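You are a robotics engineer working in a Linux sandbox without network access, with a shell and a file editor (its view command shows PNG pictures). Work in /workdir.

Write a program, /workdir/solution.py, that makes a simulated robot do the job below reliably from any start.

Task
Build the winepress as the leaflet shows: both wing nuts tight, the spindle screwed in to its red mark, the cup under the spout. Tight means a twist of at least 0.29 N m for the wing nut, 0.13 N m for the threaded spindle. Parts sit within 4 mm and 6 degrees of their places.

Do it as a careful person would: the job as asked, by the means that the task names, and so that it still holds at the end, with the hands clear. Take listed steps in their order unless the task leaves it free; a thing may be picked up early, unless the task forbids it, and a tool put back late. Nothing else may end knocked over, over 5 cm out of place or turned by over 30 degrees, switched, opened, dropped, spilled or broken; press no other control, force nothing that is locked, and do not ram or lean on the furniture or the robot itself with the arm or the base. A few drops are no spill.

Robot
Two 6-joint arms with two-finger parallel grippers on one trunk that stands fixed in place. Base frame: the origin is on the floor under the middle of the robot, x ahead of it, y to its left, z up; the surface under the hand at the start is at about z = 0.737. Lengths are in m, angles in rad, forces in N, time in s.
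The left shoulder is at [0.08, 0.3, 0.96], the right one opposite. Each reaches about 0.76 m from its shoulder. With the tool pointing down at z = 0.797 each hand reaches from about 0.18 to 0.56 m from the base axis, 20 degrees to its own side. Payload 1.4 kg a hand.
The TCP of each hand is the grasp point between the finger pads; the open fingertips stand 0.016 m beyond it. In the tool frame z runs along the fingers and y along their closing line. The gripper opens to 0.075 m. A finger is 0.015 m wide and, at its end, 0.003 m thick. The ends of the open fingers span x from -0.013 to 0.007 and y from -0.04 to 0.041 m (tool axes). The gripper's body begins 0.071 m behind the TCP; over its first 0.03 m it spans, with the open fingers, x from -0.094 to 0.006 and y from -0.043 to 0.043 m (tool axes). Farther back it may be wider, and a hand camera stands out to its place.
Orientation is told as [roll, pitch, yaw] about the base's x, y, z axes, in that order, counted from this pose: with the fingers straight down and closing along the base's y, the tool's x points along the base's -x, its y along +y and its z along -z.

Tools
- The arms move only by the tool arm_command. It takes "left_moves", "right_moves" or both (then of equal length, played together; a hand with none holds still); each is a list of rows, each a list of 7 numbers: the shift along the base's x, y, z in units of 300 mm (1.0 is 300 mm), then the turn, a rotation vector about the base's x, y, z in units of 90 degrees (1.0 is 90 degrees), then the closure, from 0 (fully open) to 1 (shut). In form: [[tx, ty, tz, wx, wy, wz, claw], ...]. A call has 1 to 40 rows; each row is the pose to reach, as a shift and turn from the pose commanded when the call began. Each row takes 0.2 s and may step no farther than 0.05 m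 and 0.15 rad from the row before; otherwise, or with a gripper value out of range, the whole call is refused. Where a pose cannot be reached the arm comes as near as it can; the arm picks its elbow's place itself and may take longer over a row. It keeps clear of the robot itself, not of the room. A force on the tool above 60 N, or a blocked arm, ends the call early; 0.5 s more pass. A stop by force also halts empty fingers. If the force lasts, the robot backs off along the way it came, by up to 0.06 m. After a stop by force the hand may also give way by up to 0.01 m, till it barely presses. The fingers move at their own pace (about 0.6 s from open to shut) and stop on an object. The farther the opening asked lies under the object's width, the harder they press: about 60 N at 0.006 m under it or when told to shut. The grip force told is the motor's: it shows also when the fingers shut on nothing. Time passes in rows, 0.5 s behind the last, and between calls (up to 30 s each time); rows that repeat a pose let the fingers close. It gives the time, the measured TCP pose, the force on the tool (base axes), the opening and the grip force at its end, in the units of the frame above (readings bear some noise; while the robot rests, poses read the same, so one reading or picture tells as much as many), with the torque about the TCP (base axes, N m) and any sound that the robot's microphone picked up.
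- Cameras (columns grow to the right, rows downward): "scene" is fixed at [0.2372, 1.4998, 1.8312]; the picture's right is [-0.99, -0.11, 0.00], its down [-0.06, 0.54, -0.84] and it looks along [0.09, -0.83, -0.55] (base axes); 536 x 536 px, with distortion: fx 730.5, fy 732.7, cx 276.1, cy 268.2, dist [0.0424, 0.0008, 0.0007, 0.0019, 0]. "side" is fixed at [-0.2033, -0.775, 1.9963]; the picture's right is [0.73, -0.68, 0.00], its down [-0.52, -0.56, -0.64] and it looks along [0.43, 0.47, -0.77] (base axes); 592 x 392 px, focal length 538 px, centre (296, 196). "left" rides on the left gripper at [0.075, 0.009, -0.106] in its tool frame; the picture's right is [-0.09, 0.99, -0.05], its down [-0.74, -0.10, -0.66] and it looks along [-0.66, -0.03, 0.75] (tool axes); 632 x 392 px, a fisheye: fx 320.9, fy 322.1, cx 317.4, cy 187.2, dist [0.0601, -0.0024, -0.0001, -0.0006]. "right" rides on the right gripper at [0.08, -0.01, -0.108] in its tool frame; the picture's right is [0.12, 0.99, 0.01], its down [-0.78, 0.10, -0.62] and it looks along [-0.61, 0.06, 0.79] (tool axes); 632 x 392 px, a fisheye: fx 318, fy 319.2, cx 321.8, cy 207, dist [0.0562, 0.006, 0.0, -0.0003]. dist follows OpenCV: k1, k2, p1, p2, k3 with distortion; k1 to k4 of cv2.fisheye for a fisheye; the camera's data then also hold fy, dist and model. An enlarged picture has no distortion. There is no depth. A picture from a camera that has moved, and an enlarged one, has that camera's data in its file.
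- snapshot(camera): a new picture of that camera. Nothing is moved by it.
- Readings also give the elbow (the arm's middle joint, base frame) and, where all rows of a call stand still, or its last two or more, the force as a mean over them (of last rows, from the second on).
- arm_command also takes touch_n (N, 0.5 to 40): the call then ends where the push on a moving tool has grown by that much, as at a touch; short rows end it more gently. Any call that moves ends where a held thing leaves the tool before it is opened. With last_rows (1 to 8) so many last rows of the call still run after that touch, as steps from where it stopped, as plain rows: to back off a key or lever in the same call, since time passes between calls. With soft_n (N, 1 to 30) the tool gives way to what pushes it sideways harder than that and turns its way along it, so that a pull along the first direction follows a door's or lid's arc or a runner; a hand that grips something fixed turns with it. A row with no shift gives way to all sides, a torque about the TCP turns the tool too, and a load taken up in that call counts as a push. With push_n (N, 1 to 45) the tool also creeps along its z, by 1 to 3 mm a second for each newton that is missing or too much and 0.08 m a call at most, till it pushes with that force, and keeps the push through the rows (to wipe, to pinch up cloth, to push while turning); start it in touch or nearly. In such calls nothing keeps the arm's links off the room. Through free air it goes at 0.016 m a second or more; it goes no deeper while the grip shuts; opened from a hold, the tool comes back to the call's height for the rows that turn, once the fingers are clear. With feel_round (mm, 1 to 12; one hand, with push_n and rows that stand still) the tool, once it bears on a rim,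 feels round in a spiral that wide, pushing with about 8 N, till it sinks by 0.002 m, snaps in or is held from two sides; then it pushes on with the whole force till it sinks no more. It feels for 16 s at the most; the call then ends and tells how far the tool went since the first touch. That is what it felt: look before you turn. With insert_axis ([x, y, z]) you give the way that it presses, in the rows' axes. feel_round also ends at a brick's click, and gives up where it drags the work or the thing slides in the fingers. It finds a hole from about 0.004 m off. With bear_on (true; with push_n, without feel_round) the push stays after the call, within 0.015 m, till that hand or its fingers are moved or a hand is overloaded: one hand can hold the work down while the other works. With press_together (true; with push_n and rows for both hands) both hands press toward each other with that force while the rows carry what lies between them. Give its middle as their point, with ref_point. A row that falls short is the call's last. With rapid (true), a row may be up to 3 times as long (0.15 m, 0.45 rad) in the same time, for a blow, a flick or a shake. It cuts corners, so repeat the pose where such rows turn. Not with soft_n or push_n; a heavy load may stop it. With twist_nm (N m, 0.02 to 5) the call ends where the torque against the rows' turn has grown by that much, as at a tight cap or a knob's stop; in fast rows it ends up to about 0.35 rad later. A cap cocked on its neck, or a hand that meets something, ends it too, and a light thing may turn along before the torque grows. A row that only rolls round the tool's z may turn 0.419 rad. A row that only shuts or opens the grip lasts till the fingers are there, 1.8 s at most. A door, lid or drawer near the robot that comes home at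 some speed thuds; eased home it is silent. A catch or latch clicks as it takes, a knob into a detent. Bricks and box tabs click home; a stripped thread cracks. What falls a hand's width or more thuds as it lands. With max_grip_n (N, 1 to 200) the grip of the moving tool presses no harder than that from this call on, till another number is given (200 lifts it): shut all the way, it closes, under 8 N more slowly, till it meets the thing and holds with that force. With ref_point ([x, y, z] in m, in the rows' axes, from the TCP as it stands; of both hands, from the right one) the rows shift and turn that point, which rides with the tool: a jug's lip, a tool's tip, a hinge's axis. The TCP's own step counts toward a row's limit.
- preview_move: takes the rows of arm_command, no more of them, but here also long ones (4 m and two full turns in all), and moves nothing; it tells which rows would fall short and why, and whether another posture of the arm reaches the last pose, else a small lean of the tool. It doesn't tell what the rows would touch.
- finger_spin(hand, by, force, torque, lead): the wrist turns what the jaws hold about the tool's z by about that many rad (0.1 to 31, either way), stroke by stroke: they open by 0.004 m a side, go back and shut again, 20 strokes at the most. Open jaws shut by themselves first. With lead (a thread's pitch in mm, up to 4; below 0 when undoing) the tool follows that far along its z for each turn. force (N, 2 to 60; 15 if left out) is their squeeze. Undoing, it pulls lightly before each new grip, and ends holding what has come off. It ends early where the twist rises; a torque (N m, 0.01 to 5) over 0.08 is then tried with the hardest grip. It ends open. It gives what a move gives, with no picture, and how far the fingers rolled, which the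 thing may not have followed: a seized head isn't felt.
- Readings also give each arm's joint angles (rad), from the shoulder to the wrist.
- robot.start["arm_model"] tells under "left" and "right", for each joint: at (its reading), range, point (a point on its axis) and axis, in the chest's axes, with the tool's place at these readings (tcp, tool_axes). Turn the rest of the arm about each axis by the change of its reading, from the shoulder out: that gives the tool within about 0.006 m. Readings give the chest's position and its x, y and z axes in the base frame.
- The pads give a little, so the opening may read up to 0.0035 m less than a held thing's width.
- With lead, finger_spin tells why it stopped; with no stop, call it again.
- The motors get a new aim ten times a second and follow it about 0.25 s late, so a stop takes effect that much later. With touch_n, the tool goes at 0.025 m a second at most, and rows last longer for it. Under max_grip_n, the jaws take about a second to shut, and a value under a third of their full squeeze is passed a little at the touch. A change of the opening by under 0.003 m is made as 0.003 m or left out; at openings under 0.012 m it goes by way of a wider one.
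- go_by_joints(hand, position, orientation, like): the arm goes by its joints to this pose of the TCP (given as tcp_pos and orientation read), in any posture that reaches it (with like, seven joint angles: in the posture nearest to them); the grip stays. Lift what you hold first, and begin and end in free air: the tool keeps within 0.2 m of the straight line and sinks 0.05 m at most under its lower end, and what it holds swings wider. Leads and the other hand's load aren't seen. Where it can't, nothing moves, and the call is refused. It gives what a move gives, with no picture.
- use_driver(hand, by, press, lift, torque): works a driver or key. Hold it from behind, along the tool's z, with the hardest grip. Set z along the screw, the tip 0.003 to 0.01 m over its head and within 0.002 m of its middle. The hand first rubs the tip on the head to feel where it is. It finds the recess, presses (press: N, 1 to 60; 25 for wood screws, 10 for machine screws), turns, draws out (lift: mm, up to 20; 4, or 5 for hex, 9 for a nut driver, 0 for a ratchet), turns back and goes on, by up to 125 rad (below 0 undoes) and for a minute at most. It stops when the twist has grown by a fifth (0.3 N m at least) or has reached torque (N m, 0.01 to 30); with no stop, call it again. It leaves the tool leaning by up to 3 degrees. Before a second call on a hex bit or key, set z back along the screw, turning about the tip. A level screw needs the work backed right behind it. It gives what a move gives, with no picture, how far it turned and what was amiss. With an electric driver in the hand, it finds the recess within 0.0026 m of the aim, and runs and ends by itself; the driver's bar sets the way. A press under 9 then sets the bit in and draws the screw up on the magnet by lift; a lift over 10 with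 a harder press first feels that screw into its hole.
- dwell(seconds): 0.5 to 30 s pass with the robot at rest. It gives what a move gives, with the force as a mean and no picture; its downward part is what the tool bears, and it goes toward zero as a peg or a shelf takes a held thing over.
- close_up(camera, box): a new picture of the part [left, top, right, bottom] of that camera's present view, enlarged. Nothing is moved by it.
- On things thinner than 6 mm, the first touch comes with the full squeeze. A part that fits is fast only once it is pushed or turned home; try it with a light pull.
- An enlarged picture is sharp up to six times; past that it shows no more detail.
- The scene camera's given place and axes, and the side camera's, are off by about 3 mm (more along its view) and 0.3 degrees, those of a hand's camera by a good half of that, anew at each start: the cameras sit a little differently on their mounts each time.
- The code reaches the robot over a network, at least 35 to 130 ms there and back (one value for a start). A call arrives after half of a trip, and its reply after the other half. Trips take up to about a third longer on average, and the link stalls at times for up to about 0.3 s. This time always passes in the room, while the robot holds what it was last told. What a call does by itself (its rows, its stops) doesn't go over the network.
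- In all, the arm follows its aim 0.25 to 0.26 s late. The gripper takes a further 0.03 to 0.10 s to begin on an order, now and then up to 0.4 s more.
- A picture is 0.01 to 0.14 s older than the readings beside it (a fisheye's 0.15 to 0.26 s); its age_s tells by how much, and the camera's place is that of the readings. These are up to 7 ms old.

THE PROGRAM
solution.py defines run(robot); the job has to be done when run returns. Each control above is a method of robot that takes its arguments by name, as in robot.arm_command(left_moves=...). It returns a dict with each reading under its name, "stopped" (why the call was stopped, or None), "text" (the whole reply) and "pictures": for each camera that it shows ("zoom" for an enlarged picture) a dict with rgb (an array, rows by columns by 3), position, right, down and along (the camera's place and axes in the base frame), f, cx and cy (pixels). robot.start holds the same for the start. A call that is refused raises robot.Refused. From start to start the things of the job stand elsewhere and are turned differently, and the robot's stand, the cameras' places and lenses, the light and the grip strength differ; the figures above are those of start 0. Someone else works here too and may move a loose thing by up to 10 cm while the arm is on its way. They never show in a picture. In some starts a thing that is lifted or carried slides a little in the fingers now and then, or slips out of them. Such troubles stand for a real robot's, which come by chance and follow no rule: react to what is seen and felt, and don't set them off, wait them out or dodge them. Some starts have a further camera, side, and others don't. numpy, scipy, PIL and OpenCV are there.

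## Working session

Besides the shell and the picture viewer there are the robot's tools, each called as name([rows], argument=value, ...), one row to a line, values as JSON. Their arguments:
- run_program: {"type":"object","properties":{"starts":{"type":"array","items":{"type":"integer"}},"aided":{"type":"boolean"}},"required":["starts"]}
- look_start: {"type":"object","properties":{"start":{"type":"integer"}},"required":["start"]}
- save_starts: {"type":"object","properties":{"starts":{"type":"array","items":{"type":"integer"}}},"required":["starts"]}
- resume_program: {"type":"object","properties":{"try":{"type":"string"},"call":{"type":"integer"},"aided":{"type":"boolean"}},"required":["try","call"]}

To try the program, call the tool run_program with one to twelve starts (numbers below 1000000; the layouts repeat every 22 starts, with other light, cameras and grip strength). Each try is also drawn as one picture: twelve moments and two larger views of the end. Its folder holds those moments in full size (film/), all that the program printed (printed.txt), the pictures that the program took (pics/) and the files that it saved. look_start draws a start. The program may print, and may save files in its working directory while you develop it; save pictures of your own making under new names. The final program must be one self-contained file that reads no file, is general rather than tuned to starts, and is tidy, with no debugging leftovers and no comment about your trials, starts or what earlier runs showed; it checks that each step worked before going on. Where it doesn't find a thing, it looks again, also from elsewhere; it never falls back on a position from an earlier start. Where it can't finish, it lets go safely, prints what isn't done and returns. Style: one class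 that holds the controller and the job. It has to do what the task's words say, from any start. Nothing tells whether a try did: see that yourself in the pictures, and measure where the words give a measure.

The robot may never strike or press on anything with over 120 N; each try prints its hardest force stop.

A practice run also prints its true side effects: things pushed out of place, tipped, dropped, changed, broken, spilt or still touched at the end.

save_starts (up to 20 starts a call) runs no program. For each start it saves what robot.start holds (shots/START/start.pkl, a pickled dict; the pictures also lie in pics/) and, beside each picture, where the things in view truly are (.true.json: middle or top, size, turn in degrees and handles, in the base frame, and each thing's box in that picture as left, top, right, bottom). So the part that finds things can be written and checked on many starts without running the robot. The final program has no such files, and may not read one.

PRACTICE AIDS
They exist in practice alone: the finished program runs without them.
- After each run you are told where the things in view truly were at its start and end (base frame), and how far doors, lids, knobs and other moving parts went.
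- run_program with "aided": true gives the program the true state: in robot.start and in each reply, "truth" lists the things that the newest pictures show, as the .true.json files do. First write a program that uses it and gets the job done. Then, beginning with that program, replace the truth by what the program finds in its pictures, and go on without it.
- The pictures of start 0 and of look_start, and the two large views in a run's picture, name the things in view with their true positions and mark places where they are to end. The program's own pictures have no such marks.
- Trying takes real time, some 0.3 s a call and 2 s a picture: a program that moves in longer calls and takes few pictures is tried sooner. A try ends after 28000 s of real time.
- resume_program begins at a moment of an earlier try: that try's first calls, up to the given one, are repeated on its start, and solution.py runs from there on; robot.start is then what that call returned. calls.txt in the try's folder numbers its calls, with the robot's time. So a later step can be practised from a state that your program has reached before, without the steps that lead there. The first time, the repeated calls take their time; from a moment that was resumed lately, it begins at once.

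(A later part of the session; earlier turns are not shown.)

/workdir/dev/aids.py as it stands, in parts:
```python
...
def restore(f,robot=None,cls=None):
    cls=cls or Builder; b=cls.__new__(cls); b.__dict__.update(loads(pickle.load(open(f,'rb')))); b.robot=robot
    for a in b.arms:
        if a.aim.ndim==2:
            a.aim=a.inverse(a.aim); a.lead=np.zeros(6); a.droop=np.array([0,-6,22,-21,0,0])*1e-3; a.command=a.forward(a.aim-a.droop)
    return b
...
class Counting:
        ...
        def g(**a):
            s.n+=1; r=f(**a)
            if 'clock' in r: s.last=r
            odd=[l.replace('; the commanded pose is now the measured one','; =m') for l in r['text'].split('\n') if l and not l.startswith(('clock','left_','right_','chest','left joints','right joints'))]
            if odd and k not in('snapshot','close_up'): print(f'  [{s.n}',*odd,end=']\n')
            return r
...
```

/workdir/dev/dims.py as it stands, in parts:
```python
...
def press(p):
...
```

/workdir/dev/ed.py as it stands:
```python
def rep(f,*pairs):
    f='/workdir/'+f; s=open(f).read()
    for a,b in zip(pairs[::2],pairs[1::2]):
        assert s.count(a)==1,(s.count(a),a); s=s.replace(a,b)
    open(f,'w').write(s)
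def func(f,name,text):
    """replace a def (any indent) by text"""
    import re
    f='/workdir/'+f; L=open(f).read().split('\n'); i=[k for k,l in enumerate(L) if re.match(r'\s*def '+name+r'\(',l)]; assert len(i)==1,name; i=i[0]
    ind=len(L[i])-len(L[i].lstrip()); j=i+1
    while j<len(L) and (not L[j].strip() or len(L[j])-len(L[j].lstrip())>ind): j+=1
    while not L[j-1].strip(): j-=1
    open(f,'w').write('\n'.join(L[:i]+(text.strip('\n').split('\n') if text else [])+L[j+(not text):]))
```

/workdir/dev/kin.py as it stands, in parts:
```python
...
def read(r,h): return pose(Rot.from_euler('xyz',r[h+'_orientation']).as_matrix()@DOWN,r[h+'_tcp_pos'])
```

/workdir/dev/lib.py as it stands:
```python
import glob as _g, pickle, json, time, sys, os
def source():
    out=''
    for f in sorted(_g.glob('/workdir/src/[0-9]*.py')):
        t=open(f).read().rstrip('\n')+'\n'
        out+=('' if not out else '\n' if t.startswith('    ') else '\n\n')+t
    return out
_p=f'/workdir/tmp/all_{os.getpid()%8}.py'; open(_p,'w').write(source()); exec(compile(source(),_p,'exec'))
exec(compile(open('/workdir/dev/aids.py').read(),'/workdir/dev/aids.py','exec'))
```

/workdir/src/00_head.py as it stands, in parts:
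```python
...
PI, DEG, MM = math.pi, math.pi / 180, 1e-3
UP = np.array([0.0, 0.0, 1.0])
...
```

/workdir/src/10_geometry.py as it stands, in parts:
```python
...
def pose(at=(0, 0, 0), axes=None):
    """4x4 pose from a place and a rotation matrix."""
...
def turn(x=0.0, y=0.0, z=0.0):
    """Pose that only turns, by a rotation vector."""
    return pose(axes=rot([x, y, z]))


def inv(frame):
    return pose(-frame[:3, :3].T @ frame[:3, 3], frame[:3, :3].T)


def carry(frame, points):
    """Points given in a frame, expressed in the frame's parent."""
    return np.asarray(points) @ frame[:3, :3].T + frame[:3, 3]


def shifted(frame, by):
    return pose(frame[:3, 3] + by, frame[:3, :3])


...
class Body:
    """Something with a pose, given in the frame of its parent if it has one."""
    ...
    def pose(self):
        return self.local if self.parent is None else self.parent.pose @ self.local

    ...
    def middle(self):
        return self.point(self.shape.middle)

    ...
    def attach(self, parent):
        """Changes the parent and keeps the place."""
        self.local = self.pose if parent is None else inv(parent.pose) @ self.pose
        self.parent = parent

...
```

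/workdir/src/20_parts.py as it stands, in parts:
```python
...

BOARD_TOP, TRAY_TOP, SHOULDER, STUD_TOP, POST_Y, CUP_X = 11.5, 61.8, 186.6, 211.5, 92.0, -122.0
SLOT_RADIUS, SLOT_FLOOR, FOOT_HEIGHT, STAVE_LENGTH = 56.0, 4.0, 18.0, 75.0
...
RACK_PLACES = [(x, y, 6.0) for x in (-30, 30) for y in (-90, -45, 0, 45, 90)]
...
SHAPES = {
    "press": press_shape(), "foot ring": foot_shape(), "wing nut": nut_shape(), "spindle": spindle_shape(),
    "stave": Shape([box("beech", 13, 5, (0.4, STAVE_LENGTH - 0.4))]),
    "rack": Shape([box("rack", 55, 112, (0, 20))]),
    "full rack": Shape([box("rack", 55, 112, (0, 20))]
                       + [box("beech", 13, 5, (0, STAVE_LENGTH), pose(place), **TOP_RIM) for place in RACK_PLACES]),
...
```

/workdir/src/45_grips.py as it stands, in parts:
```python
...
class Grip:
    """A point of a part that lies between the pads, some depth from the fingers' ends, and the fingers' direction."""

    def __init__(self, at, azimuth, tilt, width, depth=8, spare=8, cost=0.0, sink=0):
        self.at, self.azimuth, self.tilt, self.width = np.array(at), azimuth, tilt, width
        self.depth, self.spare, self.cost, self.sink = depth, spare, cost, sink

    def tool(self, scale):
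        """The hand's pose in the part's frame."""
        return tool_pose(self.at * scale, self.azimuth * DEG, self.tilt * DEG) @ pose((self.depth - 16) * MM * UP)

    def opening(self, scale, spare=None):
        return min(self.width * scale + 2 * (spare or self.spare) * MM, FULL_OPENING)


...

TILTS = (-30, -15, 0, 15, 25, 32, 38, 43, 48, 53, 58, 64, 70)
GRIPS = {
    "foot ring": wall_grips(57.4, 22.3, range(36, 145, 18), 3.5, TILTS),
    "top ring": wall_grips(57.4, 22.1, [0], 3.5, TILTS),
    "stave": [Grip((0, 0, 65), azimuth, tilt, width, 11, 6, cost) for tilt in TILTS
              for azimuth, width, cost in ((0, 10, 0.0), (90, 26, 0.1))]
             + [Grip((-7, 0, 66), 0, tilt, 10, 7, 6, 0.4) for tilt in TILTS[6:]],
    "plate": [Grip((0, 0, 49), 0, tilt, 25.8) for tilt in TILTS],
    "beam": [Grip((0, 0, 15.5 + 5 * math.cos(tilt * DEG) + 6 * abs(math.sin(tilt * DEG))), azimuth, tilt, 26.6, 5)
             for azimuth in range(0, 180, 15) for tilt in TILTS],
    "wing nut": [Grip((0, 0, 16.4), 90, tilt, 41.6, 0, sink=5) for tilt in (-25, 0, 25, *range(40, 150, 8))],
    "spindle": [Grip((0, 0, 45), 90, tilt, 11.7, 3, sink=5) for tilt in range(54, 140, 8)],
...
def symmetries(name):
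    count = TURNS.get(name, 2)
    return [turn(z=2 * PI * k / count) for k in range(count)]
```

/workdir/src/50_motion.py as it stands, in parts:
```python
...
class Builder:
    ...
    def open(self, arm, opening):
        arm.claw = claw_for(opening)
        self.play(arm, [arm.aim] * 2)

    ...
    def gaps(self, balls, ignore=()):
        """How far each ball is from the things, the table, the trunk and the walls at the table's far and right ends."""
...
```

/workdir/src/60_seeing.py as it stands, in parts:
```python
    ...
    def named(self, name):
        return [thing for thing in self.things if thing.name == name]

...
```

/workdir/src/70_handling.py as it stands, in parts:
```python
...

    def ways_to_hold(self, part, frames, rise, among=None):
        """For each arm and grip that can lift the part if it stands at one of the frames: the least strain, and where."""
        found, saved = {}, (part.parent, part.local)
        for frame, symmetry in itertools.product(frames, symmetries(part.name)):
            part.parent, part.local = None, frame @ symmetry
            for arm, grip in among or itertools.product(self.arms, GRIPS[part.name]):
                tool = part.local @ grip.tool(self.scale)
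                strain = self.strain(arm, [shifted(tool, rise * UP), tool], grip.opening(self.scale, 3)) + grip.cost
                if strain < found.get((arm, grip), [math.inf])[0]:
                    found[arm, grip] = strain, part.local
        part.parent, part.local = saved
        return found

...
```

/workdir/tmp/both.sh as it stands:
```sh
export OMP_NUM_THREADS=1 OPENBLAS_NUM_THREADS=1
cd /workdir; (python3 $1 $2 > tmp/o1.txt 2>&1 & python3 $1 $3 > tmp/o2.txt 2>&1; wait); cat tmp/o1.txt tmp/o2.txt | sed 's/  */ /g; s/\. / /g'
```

```bash
cd /workdir && python3 - <<'EOF'
exec(open('/workdir/dev/ed.py').read())
rep('src/20_parts.py',"11.5, 61.8, 186.6, 211.5","11.5, 61.8, 185.0, 211.5")
rep('src/45_grips.py',
'''    """A point of a part that lies between the pads, some depth from the fingers' ends, and the fingers' direction."""
''','''    """A point of a part that lies between the pads, some depth from the fingers' ends, and the fingers' direction.

    The fingers may sink deeper where the table leaves room; a part may have to be let go a little above its seat."""
''',
"cost=0.0, sink=0):","cost=0.0, sink=0, above=0):",
"self.depth, self.spare, self.cost, self.sink = depth, spare, cost, sink","self.depth, self.spare, self.cost, self.sink, self.above = depth, spare, cost, sink, above",
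"""             + [Grip((-7, 0, 66), 0, tilt, 10, 7, 6, 0.4) for tilt in TILTS[6:]],
    "plate": [Grip((0, 0, 49), 0, tilt, 25.8) for tilt in TILTS],
""","""             + [Grip((-7, 0, 66), 0, tilt, 10, 7, 6, 0.4) for tilt in TILTS[6:]]
             + [Grip((0, 0, 73), 90, tilt, 26, 6, 6, 0.5, above=8) for tilt in TILTS[4:]],
    "plate": [Grip((0, 0, 49), 0, tilt, 25.8) for tilt in TILTS]
             + [Grip((0, 0, 52), 0, tilt, 25.8, 6, cost=0.06 * above, above=above) for tilt in TILTS[5:11] for above in (6, 14)],
""","53, 58, 64, 70)","53, 58, 64, 70, 76)")
s=open('src/45_grips.py').read()
s+='''

# How far above its seat a part can first meet the press. Threaded parts have their seat where the thread takes.
ENTRY = {"foot ring": STUD_TOP - TRAY_TOP, "stave": FOOT_HEIGHT - SLOT_FLOOR, "top ring": 9, "plate": 86,
         "beam": STUD_TOP - SHOULDER, "wing nut": 6, "spindle": 10, "cup": 0}
# Pitch (mm) and the twist (N m) to reach.
THREADS = {"wing nut": (1.25, 0.5), "spindle": (3.0, 0.28)}
FIRST_TURN = 70 * DEG
'''
open('src/45_grips.py','w').write(s)
func('src/70_handling.py','ways_to_hold','''
    def ways_to_hold(self, part, frames, seated=False, among=None):
        """For each arm and grip that can handle the part if it stands at one of the frames: the least strain, and where."""
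        found, saved = {}, (part.parent, part.local)
        for frame, symmetry in itertools.product(frames, symmetries(part.name)):
            part.parent, part.local = None, frame @ symmetry
            stages = [self.staging(part.name, frame) if seated else shifted(frame, 0.025 * UP), frame]
            if seated and part.name in THREADS:
                stages += [frame @ turn(z=-FIRST_TURN)]
            for arm, grip in itertools.product(self.arms, GRIPS[part.name]) if among is None else among:
                tools = [shifted(stage @ symmetry @ grip.tool(self.scale), seated * grip.above * MM * UP * (stage is frame))
                         for stage in stages]
                strain = self.strain(arm, tools, grip.opening(self.scale, 3)) + grip.cost
                if strain < found.get((arm, grip), [math.inf])[0]:
                    found[arm, grip] = strain, part.local
        part.parent, part.local = saved
        return found

    def staging(self, name, frame):
        """The pose from which a part goes to its seat: above it, or for the cup in front of the spout."""
        return frame @ pose(np.array([-24 * (name == "cup"), 0, ENTRY[name] + 10]) * self.scale)
''')
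func('src/70_handling.py','plan','''
    def plan(self, parts, ends):
        """The easiest (strain, arm, grip, part, its pose, goal) that takes one of the parts to one of the ends."""
        plans = [(strain + ends[way][0], *way, part, frame, ends[way][1]) for part in parts
                 for way, (strain, frame) in self.ways_to_hold(part, [part.pose], among=ends).items()]
        return min(plans, key=lambda plan: plan[0], default=(math.inf,))

    def free_spots(self, part):
        """Poses, in random order, in which the part could lie on the table with room around it."""
        flat = part.pose.copy()
        flat[:3, 3] -= [*part.middle[:2], part.point(part.shape.corners)[:, 2].min()]
        points = np.c_[self.random.uniform(self.bounds[0] + 0.035, [0.1, self.bounds[1, 1]], (1500, 2)), np.zeros(1500)]
        for point in carry(self.press.pose, points):
            frame = pose(point) @ turn(z=self.random.uniform(0, 2 * PI)) @ flat
            skin = part.skin(frame)
            if (abs(point[1]) < 0.5 and carry(inv(self.press.pose), skin)[:, 0].min() > self.bounds[0, 0]
                    and self.gaps(np.c_[skin, 0 * skin[:, 0]], [part, self.table]).min() > 0.018):
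                yield frame

    def stopover(self, part, ends):
        """A plan that lays the part down where it can be taken up in a way that serves one of the ends."""
        starts, plans = self.ways_to_hold(part, [part.pose]), []
        for spot in itertools.islice(self.free_spots(part), 150 * bool(starts and ends)):
            first, second = [sorted(ways, key=lambda way: ways[way][0] * self.random.uniform(0.6, 1))[:6] for ways in (starts, ends)]
            onward = [strain + ends[way][0] for way, (strain, _) in self.ways_to_hold(part, [spot], among=second).items()]
            for way, (strain, goal) in self.ways_to_hold(part, [spot], among=first * bool(onward)).items():
                cost = strain + starts[way][0] + min(onward) + norm(spot[:3, 3] - part.at)
                plans.append((cost, *way, part, starts[way][1], goal))
            if len(plans) > 30:
                break
        return min(plans, key=lambda plan: plan[0], default=(math.inf,))
''')
EOF
cat > dev/p1.py <<'EOF'
exec(open('/workdir/dev/lib.py').read())
def world(i):
    b=restore(f'/workdir/state/survey{i}.pkl'); s=b.scale
    rack=b.named('full rack')[0]; rack.name='rack'; rack.shape=SHAPES['rack']; b.things+=[Body('stave',SHAPES['stave'],rack.frame(p),scale=s) for p in RACK_PLACES]
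    return b
def main(i):
    b=world(i); P=b.press; s=b.scale; t=time.time(); out=[]
    def do(name,frames):
        parts=[p for p in b.named(name) if p.parent is not P]; ends=b.ways_to_hold(parts[0],frames,True); plan=b.plan(parts,ends); txt=''
        if not ends: txt='NOEND'
        elif plan[0]>3:
            p=parts[0]; via=b.stopover(p,ends)
            if via[0]<99 and via[0]<plan[0]+1: p.local=via[5]; txt=f'{via[1].name[0]}{via[2].tilt}>'; plan=b.plan([p],ends)
            elif plan[0]>99: txt='NOSPOT' if b.ways_to_hold(p,[p.pose]) else f'NOPICK{p.middle[:2]}'
        p=parts[0]
        if plan[0]<99: p=plan[3]; g=plan[2]; txt+=f"{plan[1].name[0]}{g.tilt}{'^%d'%g.above if g.above else ''}:{plan[0]:.1f}"
        p.local=frames[0]; p.attach(P); out.append((name[:3]+' ')*(name!='stave')+txt); return p
    foot=do('foot ring',[P.frame((0,0,TRAY_TOP),PI/2)])
    for f in sorted([foot.pose@pose(f[:3,3]*s,f[:3,:3]) for f in map(slot_frame,range(10))],key=lambda f:-f[0,3]): do('stave',[f])
    do('top ring',[P.frame((0,0,TRAY_TOP+70))]); do('plate',[P.frame((0,0,TRAY_TOP))]); do('beam',[P.frame((0,0,SHOULDER),PI/2)])
    for y in (1,-1): do('wing nut',[P.frame((0,y*POST_Y,STUD_TOP-6),k*PI/12) for k in range(12)])
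    do('spindle',[P.frame((0,0,SHOULDER+14),k*PI/12) for k in range(12)]); do('cup',[P.frame((CUP_X,0,BOARD_TOP))])
    print(i,' '.join(out),f'{time.time()-t:.0f}s',flush=True)
if 'p1' in sys.argv[0]:
    for i in map(int,sys.argv[1:]): main(i)
EOF
bash tmp/both.sh dev/p1.py "0 1 2 3 4 5 6" "7 8 9 10 11 12 13"
```

```text
0 foo r38:1.3 r48:1.3 r32:1.7 r64^8:2.1 r76:3.4 l15>l76:2.8 r48:1.1 r48:1.1 l38:1.1 l38^8:2.4 l32:1.4 top l38:1.2 pla l38:1.4 bea r48:1.0 win r72:1.4 win NOPICK[ 0.37 -0.4 ] spi r86:1.3 cup NOPICK[ 0.66 -0.1 ] 6s
1 foo NOPICK[ 0.76 -0.25] r58:1.7 r64^8:2.1 l58^8:2.4 l25>l76:2.4 l25>l76:2.6 l48:1.2 l53:1.1 l43^8:2.2 l48:1.1 l53:1.9 top l43:1.4 pla l48^6:2.5 bea r53:1.4 win l136>l88:1.3 win NOPICK[ 0.5 -0.46] spi r86:1.2 cup l38:1.4 5s
2 foo l48:1.9 r58:1.3 r64^8:2.1 r64^8:2.5 r76:3.1 r76:2.6 l48:1.1 l58:1.1 l43^8:2.3 l48:1.1 l48:1.7 top r48:1.3 pla l48^6:2.3 bea l70:1.0 win r64:1.4 win NOPICK[ 0.47 -0.35] spi r134>r86:1.3 cup l38:1.5 5s
3 foo NOSPOT r58:1.2 r58^8:2.3 r64^8:2.1 r76:2.6 r76:2.6 r48:1.2 r70:1.5 l64:1.2 r53^8:2.4 r64^8:2.4 top r48:1.4 pla l58>r32:1.5 bea r48:1.0 win NOPICK[ 0.39 -0.56] win NOPICK[ 0.66 -0.53] spi r102>r86:1.2 cup r38:1.4 10s
4 foo NOPICK[ 0.78 -0.2 ] l58:1.9 l53^8:2.6 l15>r64^8:2.1 r76:2.4 l15>r76:2.4 l58:1.1 l48:1.2 l48:1.1 l38^8:2.4 l43:1.4 top l43:1.3 pla l43^6:2.6 bea r48:1.1 win NOPICK[ 0.59 -0.49] win NOSPOT spi NOPICK[ 0.48 -0.32] cup r32:1.5 4s
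5 foo l43>l38:1.3 l43:1.5 l58^8:2.7 l43^8:2.3 l15>r76:2.5 l15>r76:2.3 l48:1.1 l48:1.1 l25:2.0 l38:1.0 l32:1.1 top r38:1.3 pla l32:1.1 bea r48:1.0 win r72:1.6 win r96:2.3 spi NOPICK[ 0.34 -0.44] cup l32:1.4 6s
6 foo r48>r43:1.4 r58:1.2 r64^8:2.3 r70^8:2.1 r76:2.8 l15>r76:2.5 l64:1.2 l58:1.3 l53:1.1 l38^8:2.3 l48:2.0 top l48:1.3 pla l48^14:3.2 bea r53:1.2 win r72:1.3 win r120>r96:1.6 spi l134>l86:1.2 cup r32:1.3 7s
7 foo NOSPOT l38:1.4 l43^8:2.3 l32:1.9 l15>r76:2.2 l25>l76:2.3 l48:1.1 l48:1.1 l32:1.0 l25:1.3 l25:1.2 top l38:1.3 pla l32:1.1 bea l48:1.0 win l96:2.3 win NOPICK[ 0.4 -0.24] spi NOPICK[ 0.53 -0.35] cup l32:1.4 6s
8 foo r48:2.5 r64:1.8 l53^8:2.4 r64^8:2.2 l15>r76:2.2 l25>l76:2.7 l48:1.1 l48:1.1 l43:1.0 l25^8:2.3 l43:1.2 top l48:1.2 pla l43^6:1.8 bea r53:1.4 win NOPICK[ 0.47 -0.47] win l-25>r64:1.4 spi NOPICK[ 0.48 -0.32] cup r38:1.4 5s
9 foo NOPICK[ 0.78 -0.18] r58:1.5 l48^8:2.4 r64^8:2.2 l0>r76:2.2 l15>l76:2.4 l48:1.2 l43:1.2 l38:1.2 l25^8:2.3 l38:1.3 top l38:1.3 pla l43^6:1.9 bea r48:1.0 win NOPICK[ 0.38 -0.1 ] win NOPICK[ 0.66 -0.42] spi NOPICK[ 0.37 -0.3 ] cup r38:1.4 5s
10 foo l53>l48:2.9 l58:1.7 l15>r64^8:2.1 l64^8:2.5 l76:2.8 l25>r76:2.2 l53:1.1 l58:1.1 r70:1.6 l53:1.1 l38^8:2.3 top r43:1.8 pla l58>l48^14:2.9 bea r48:1.2 win l72:1.3 win r112>r88:1.3 spi r86:1.1 cup r32:1.4 6s
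11 foo r43>r38:1.4 r48:1.2 r32:1.9 r64^8:2.1 r76:2.7 l0>r76:2.8 r48:1.1 r48:1.1 l43:1.1 r64:1.7 l38:1.3 top l38:1.3 pla l43^14:2.7 bea r48:1.0 win l88:1.9 win r112>r88:1.6 spi r86:1.4 cup r32:1.4 6s
12 foo l38:1.3 r38:1.3 r48^8:2.3 l25:1.2 l53^8:2.9 r53^8:2.6 l48:1.6 l-30:1.8 l25:1.2 l0:1.4 r43^8:2.2 top r38:1.2 pla l32:1.1 bea r38:1.1 win r88:3.9 win r104>r64:1.3 spi r86:1.3 cup l32:1.4 7s
13 foo r43:1.3 r48:1.4 l32:1.7 r25:1.6 r76:3.2 r76:3.0 r53:1.2 l48:1.2 l0:1.7 l32:1.1 l25:1.1 top l38:1.2 pla l32:1.1 bea r48:1.1 win r64:1.3 win NOPICK[ 0.36 -0.35] spi r86:1.3 cup r32:1.5 6s
```

```bash
cd /workdir && wc -l src/* dev/*
```

```text
    20 src/00_head.py
   257 src/10_geometry.py
   121 src/20_parts.py
   344 src/30_vision.py
   197 src/40_arm.py
    58 src/45_grips.py
   138 src/50_motion.py
   174 src/60_seeing.py
   148 src/70_handling.py
   105 dev/aids.py
    20 dev/arm0.py
    19 dev/base.py
     8 dev/build.py
    12 dev/c1.py
    13 dev/c2.py
    46 dev/dimfit.py
     6 dev/dims.pkl
    59 dev/dims.py
    10 dev/dims2.pkl
    27 dev/e1.py
    23 dev/e2.py
    20 dev/e3.py
    13 dev/ed.py
    11 dev/f1.py
    23 dev/f2.py
    29 dev/fit2.py
    16 dev/handfit.py
    36 dev/kin.py
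     9 dev/lib.py
    25 dev/p1.py
    17 dev/t1.py
    10 dev/t2.py
    20 dev/t3.py
    26 dev/t4.py
    20 dev/t5.py
    16 dev/t6.py
    14 dev/t7.py
    11 dev/x1.py
    15 dev/x2.py
    14 dev/x3.py
    19 dev/x4.py
    25 dev/x5.py
    22 dev/x6.py
    29 dev/x7.py
     8 dev/x8.py
    16 dev/x_survey.py
    55 dev/xs.py
  2324 total
```

```bash
cd /workdir && cat src/45_grips.py src/50_motion.py
```

```text
# ---------------------------------------------------------------- ways to hold the parts (millimetres and degrees)

class Grip:
    """A point of a part that lies between the pads, some depth from the fingers' ends, and the fingers' direction.

    The fingers may sink deeper where the table leaves room; a part may have to be let go a little above its seat."""

    def __init__(self, at, azimuth, tilt, width, depth=8, spare=8, cost=0.0, sink=0, above=0):
        self.at, self.azimuth, self.tilt, self.width = np.array(at), azimuth, tilt, width
        self.depth, self.spare, self.cost, self.sink, self.above = depth, spare, cost, sink, above

    def tool(self, scale):
        """The hand's pose in the part's frame."""
        return tool_pose(self.at * scale, self.azimuth * DEG, self.tilt * DEG) @ pose((self.depth - 16) * MM * UP)

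    def opening(self, scale, spare=None):
        return min(self.width * scale + 2 * (spare or self.spare) * MM, FULL_OPENING)


def wall_grips(radius, width, angles, lowest, tilts):
    """Grips across a round wall; the fingers reach down to the lowest height."""
    return [Grip((radius * math.cos(angle * DEG), radius * math.sin(angle * DEG),
                  lowest + 8 * math.cos(tilt * DEG) + 6 * abs(math.sin(tilt * DEG))), angle + way, tilt, width)
            for angle in angles for way in (90, -90) for tilt in tilts]


TILTS = (-30, -15, 0, 15, 25, 32, 38, 43, 48, 53, 58, 64, 70, 76)
GRIPS = {
    "foot ring": wall_grips(57.4, 22.3, range(36, 145, 18), 3.5, TILTS),
    "top ring": wall_grips(57.4, 22.1, [0], 3.5, TILTS),
    "stave": [Grip((0, 0, 65), azimuth, tilt, width, 11, 6, cost) for tilt in TILTS
              for azimuth, width, cost in ((0, 10, 0.0), (90, 26, 0.1))]
             + [Grip((-7, 0, 66), 0, tilt, 10, 7, 6, 0.4) for tilt in TILTS[6:]]
             + [Grip((0, 0, 73), 90, tilt, 26, 6, 6, 0.5, above=8) for tilt in TILTS[4:]],
    "plate": [Grip((0, 0, 49), 0, tilt, 25.8) for tilt in TILTS]
             + [Grip((0, 0, 52), 0, tilt, 25.8, 6, cost=0.06 * above, above=above) for tilt in TILTS[5:11] for above in (6, 14)],
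    "beam": [Grip((0, 0, 15.5 + 5 * math.cos(tilt * DEG) + 6 * abs(math.sin(tilt * DEG))), azimuth, tilt, 26.6, 5)
             for azimuth in range(0, 180, 15) for tilt in TILTS],
    "wing nut": [Grip((0, 0, 16.4), 90, tilt, 41.6, 0, sink=5) for tilt in (-25, 0, 25, *range(40, 150, 8))],
    "spindle": [Grip((0, 0, 45), 90, tilt, 11.7, 3, sink=5) for tilt in range(54, 140, 8)],
    "cup": [Grip((0, 0, 26), 0, tilt, 50.5, 12) for tilt in TILTS],
}

# Into how many equal turns about its axis a part's symmetry is divided.
TURNS = {"top ring": 24, "plate": 24, "cup": 24}


def symmetries(name):
    count = TURNS.get(name, 2)
    return [turn(z=2 * PI * k / count) for k in range(count)]


# How far above its seat a part can first meet the press. Threaded parts have their seat where the thread takes.
ENTRY = {"foot ring": STUD_TOP - TRAY_TOP, "stave": FOOT_HEIGHT - SLOT_FLOOR, "top ring": 9, "plate": 86,
         "beam": STUD_TOP - SHOULDER, "wing nut": 6, "spindle": 10, "cup": 0}
# Pitch (mm) and the twist (N m) to reach.
THREADS = {"wing nut": (1.25, 0.5), "spindle": (3.0, 0.28)}
FIRST_TURN = 70 * DEG
# ---------------------------------------------------------------- the controller and the job

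class Failed(Exception):
    """A step did not come out as it should."""


class Builder:
    """Finds the parts, moves the arms and builds the press."""

    REST = np.array([0.0, 0.0, 1.66, 1.48, 0.0, 0.0])  # high above the table, the camera looking down on it

    def __init__(self, robot):
        self.robot = robot
        self.arms = [Arm(name, robot.start) for name in ("left", "right")]
        self.press = Body("press", SHAPES["press"], pose((0.55, 0, 0.737)))
        self.table = Body("table", SHAPES["table"], parent=self.press)
        self.trunk = Body("trunk", SHAPES["trunk"], pose(robot.start["chest position"]))
        self.things, self.scale = [self.press], MM
        self.bounds = np.array([[-0.3, -0.9], [0.5, 0.9]])  # of the table top, in the press's x and y
        self.random = np.random.default_rng(0)

    # ------------------------------------------------------------ moving

    def other(self, arm):
        return self.arms[arm is self.arms[0]]

    def play(self, arm, route, **options):
        """Takes the arm through joint angles, a row each. Returns the last reply."""
        poses = arm.commands(route)
        while poses:
            turns = [rotvec(command @ inv(arm.command)) for command in poses[:40]]
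            count = next((k + 1 for k, vector in enumerate(turns) if norm(vector) > 2.7), len(turns))
            rows = [[*(command - arm.command)[:3, 3] / 0.3, *vector / (PI / 2), arm.claw]
                    for command, vector in zip(poses[:count], turns)]
            reply = self.robot.arm_command(**{arm.name + "_moves": np.array(rows).tolist()}, **options)
            arm.update(reply)
            arm.command, poses = poses[count - 1], poses[count:]
            if reply["stopped"] or f"row {count} " in reply["text"]:  # the last row fell short
                arm.command, arm.aim, poses = arm.read, arm.joints, []
        return reply

    def slide(self, arm, goal, step=0.012, **options):
        """Moves the hand straight to a pose, by about the given step a row."""
        return self.play(arm, map(arm.solve, line(arm.place(arm.aim), goal, step) + [goal]), **options)

    def settle(self, arm, goal, within=1.0 * MM, tries=4):
        """Brings the hand, or what it holds, to a pose in free air as exactly as the joints allow."""
        point, lever = (np.eye(4), 0.02) if arm.held is None else (arm.held.local, 0.5 * arm.held.radius)
        for _ in range(tries):
            error = offset(arm.hand.pose @ point, goal @ point)
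            if math.hypot(norm(error[:3]), lever * norm(error[3:])) < within:
                break
            arm.trim(0.85 if norm(arm.lag) > 0.003 else 0.5)
            self.slide(arm, goal, 0.002 + 0.15 * norm(error[:3]))

    def open(self, arm, opening):
        arm.claw = claw_for(opening)
        self.play(arm, [arm.aim] * 2)

    # ------------------------------------------------------------ finding ways

    def gaps(self, balls, ignore=()):
        """How far each ball is from the things, the table, the trunk and the walls at the table's far and right ends."""
        points, radii = balls[..., :3].reshape(-1, 3), balls[..., 3].ravel()
        over = carry(inv(self.press.pose), points)[:, :2]
        gaps = np.minimum(over[:, 1] - self.bounds[0, 1], (self.bounds[1] + [0, 0.1] - over).min(1)) + 0.02
        for body in self.things + [self.table, self.trunk]:
            if body not in ignore:
                gaps = np.minimum(gaps, body.distance(points, radii + 0.03))
        return (gaps - radii).reshape(balls.shape[:-1])

    def clearance(self, arm, route):
        """For each set of joint angles: how near arm, hand and load come to anything else."""
        load = None if arm.held is None else arm.held.skin(arm.held.local)
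        balls = np.array([arm.balls(joints, arm.opening, load) for joints in route])
        return np.minimum(self.gaps(balls, [arm.held]).min(1), self.other(arm).apart(balls) - 0.04).clip(None, 0.03)

    def strain(self, arm, tools, opening, ignore=()):
        """How awkward a series of hand poses is: infinite if one is out of reach or too near to something."""
        route, slack = [], 1.0
        for tool in tools:
            route.append(arm.solve(tool))
            slack = min(slack, arm.slack(route[-1]))
            if slack < 0.04:
                return math.inf
        balls = np.array([arm.balls(joints, opening) for joints in route])
        wanted = np.clip(0.15 * norm(balls[0, :, :3] - tools[0][:3, 3], axis=1), 0.004, 0.02)
        room = min(1.0, (self.gaps(balls, ignore) / wanted).min())
        return 0.1 / slack + 0.3 / room + 0.2 * route[0][4] ** 2 if room > 0.25 else math.inf

    def escape(self, arm, joints):
        """Joint angles that lead in short steps from these into free air."""
        route, ways = [joints], unit(np.array([way for way in np.ndindex(3, 3, 3) if way != (1, 1, 1)]) - 1.0)
        room, gain = self.clearance(arm, route)[0], 1.0
        while room < 0.027 and gain > 0.0003:
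            steps = [arm.inverse(shifted(arm.forward(route[-1]), 0.014 * way)) for way in ways]
            rooms = np.where([arm.slack(step) > 0.03 for step in steps], self.clearance(arm, steps), -1.0)
            gains = rooms - room + 0.002 * ways[:, 2]
            room, gain = rooms[gains.argmax()], gains.max()
            route += [steps[gains.argmax()]] * int(gain > 0)
        return route

    def route(self, arm, goal):
        """Joint angles, a row apart, that lead clear of everything to the goal's: as far as free air goes, and the rest."""
        out, back = self.escape(arm, arm.joints), self.escape(arm, goal)[::-1]
        ends = np.array([out[-1], back[0]])
        room = self.clearance(arm, ends) - 0.003
        above = np.c_[ends[:, 0], np.tile(self.REST[1:4], (2, 1)), ends[:, 4:]]
        for attempt in range(150):
            wild = min(1.0, attempt / 25)
            vias = ends + (above - ends) * self.random.uniform(0, wild, (2, 1))
            vias[:, 1] -= self.random.uniform(0, 0.8 * wild, 2)
            vias += self.random.normal(0, 0.003 * attempt, (2, 6))
            route = arm.paced([ends[0], *np.clip(vias, *arm.limits.T), ends[1]])
            places = np.array([arm.forward(joints)[:3, 3] for joints in route])
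            needed = np.min([room[end] + 0.15 * norm(places - places[end], axis=1) for end in (0, -1)], 0)
            if np.all(self.clearance(arm, route) >= np.minimum(needed, 0.025)):
                return out[1:] + route[1:], back[1:]
        raise Failed(f"no free way for the {arm.name} arm")

    def travel(self, arm, goal):
        """Takes the arm through free air to a pose, or to a set of joint angles."""
        joints = goal if goal.ndim == 1 else arm.solve(goal)
        if arm.slack(joints) < -0.1:
            raise Failed(f"a pose is out of the {arm.name} arm's reach")
        if self.other(arm).apart(arm.balls(joints, arm.opening)) < 0.09:
            self.rest(self.other(arm), 0.7)
        for leg in filter(None, self.route(arm, np.clip(joints, *arm.limits.T))):
            if self.play(arm, leg + leg[-1:])["stopped"]:
                raise Failed(f"the {arm.name} arm was stopped on its way")
            self.note("   leg", arm.lag / MM)
            arm.trim(0.5)

    def rest(self, arm, swing=0.3):
        """Lifts the arm out of the way, swung outward by the given angle."""
        joints = self.REST + [arm.side * swing, 0, 0, 0, 0, 0]
        if norm(joints - arm.joints) > 0.1:
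            self.travel(arm, joints)
```

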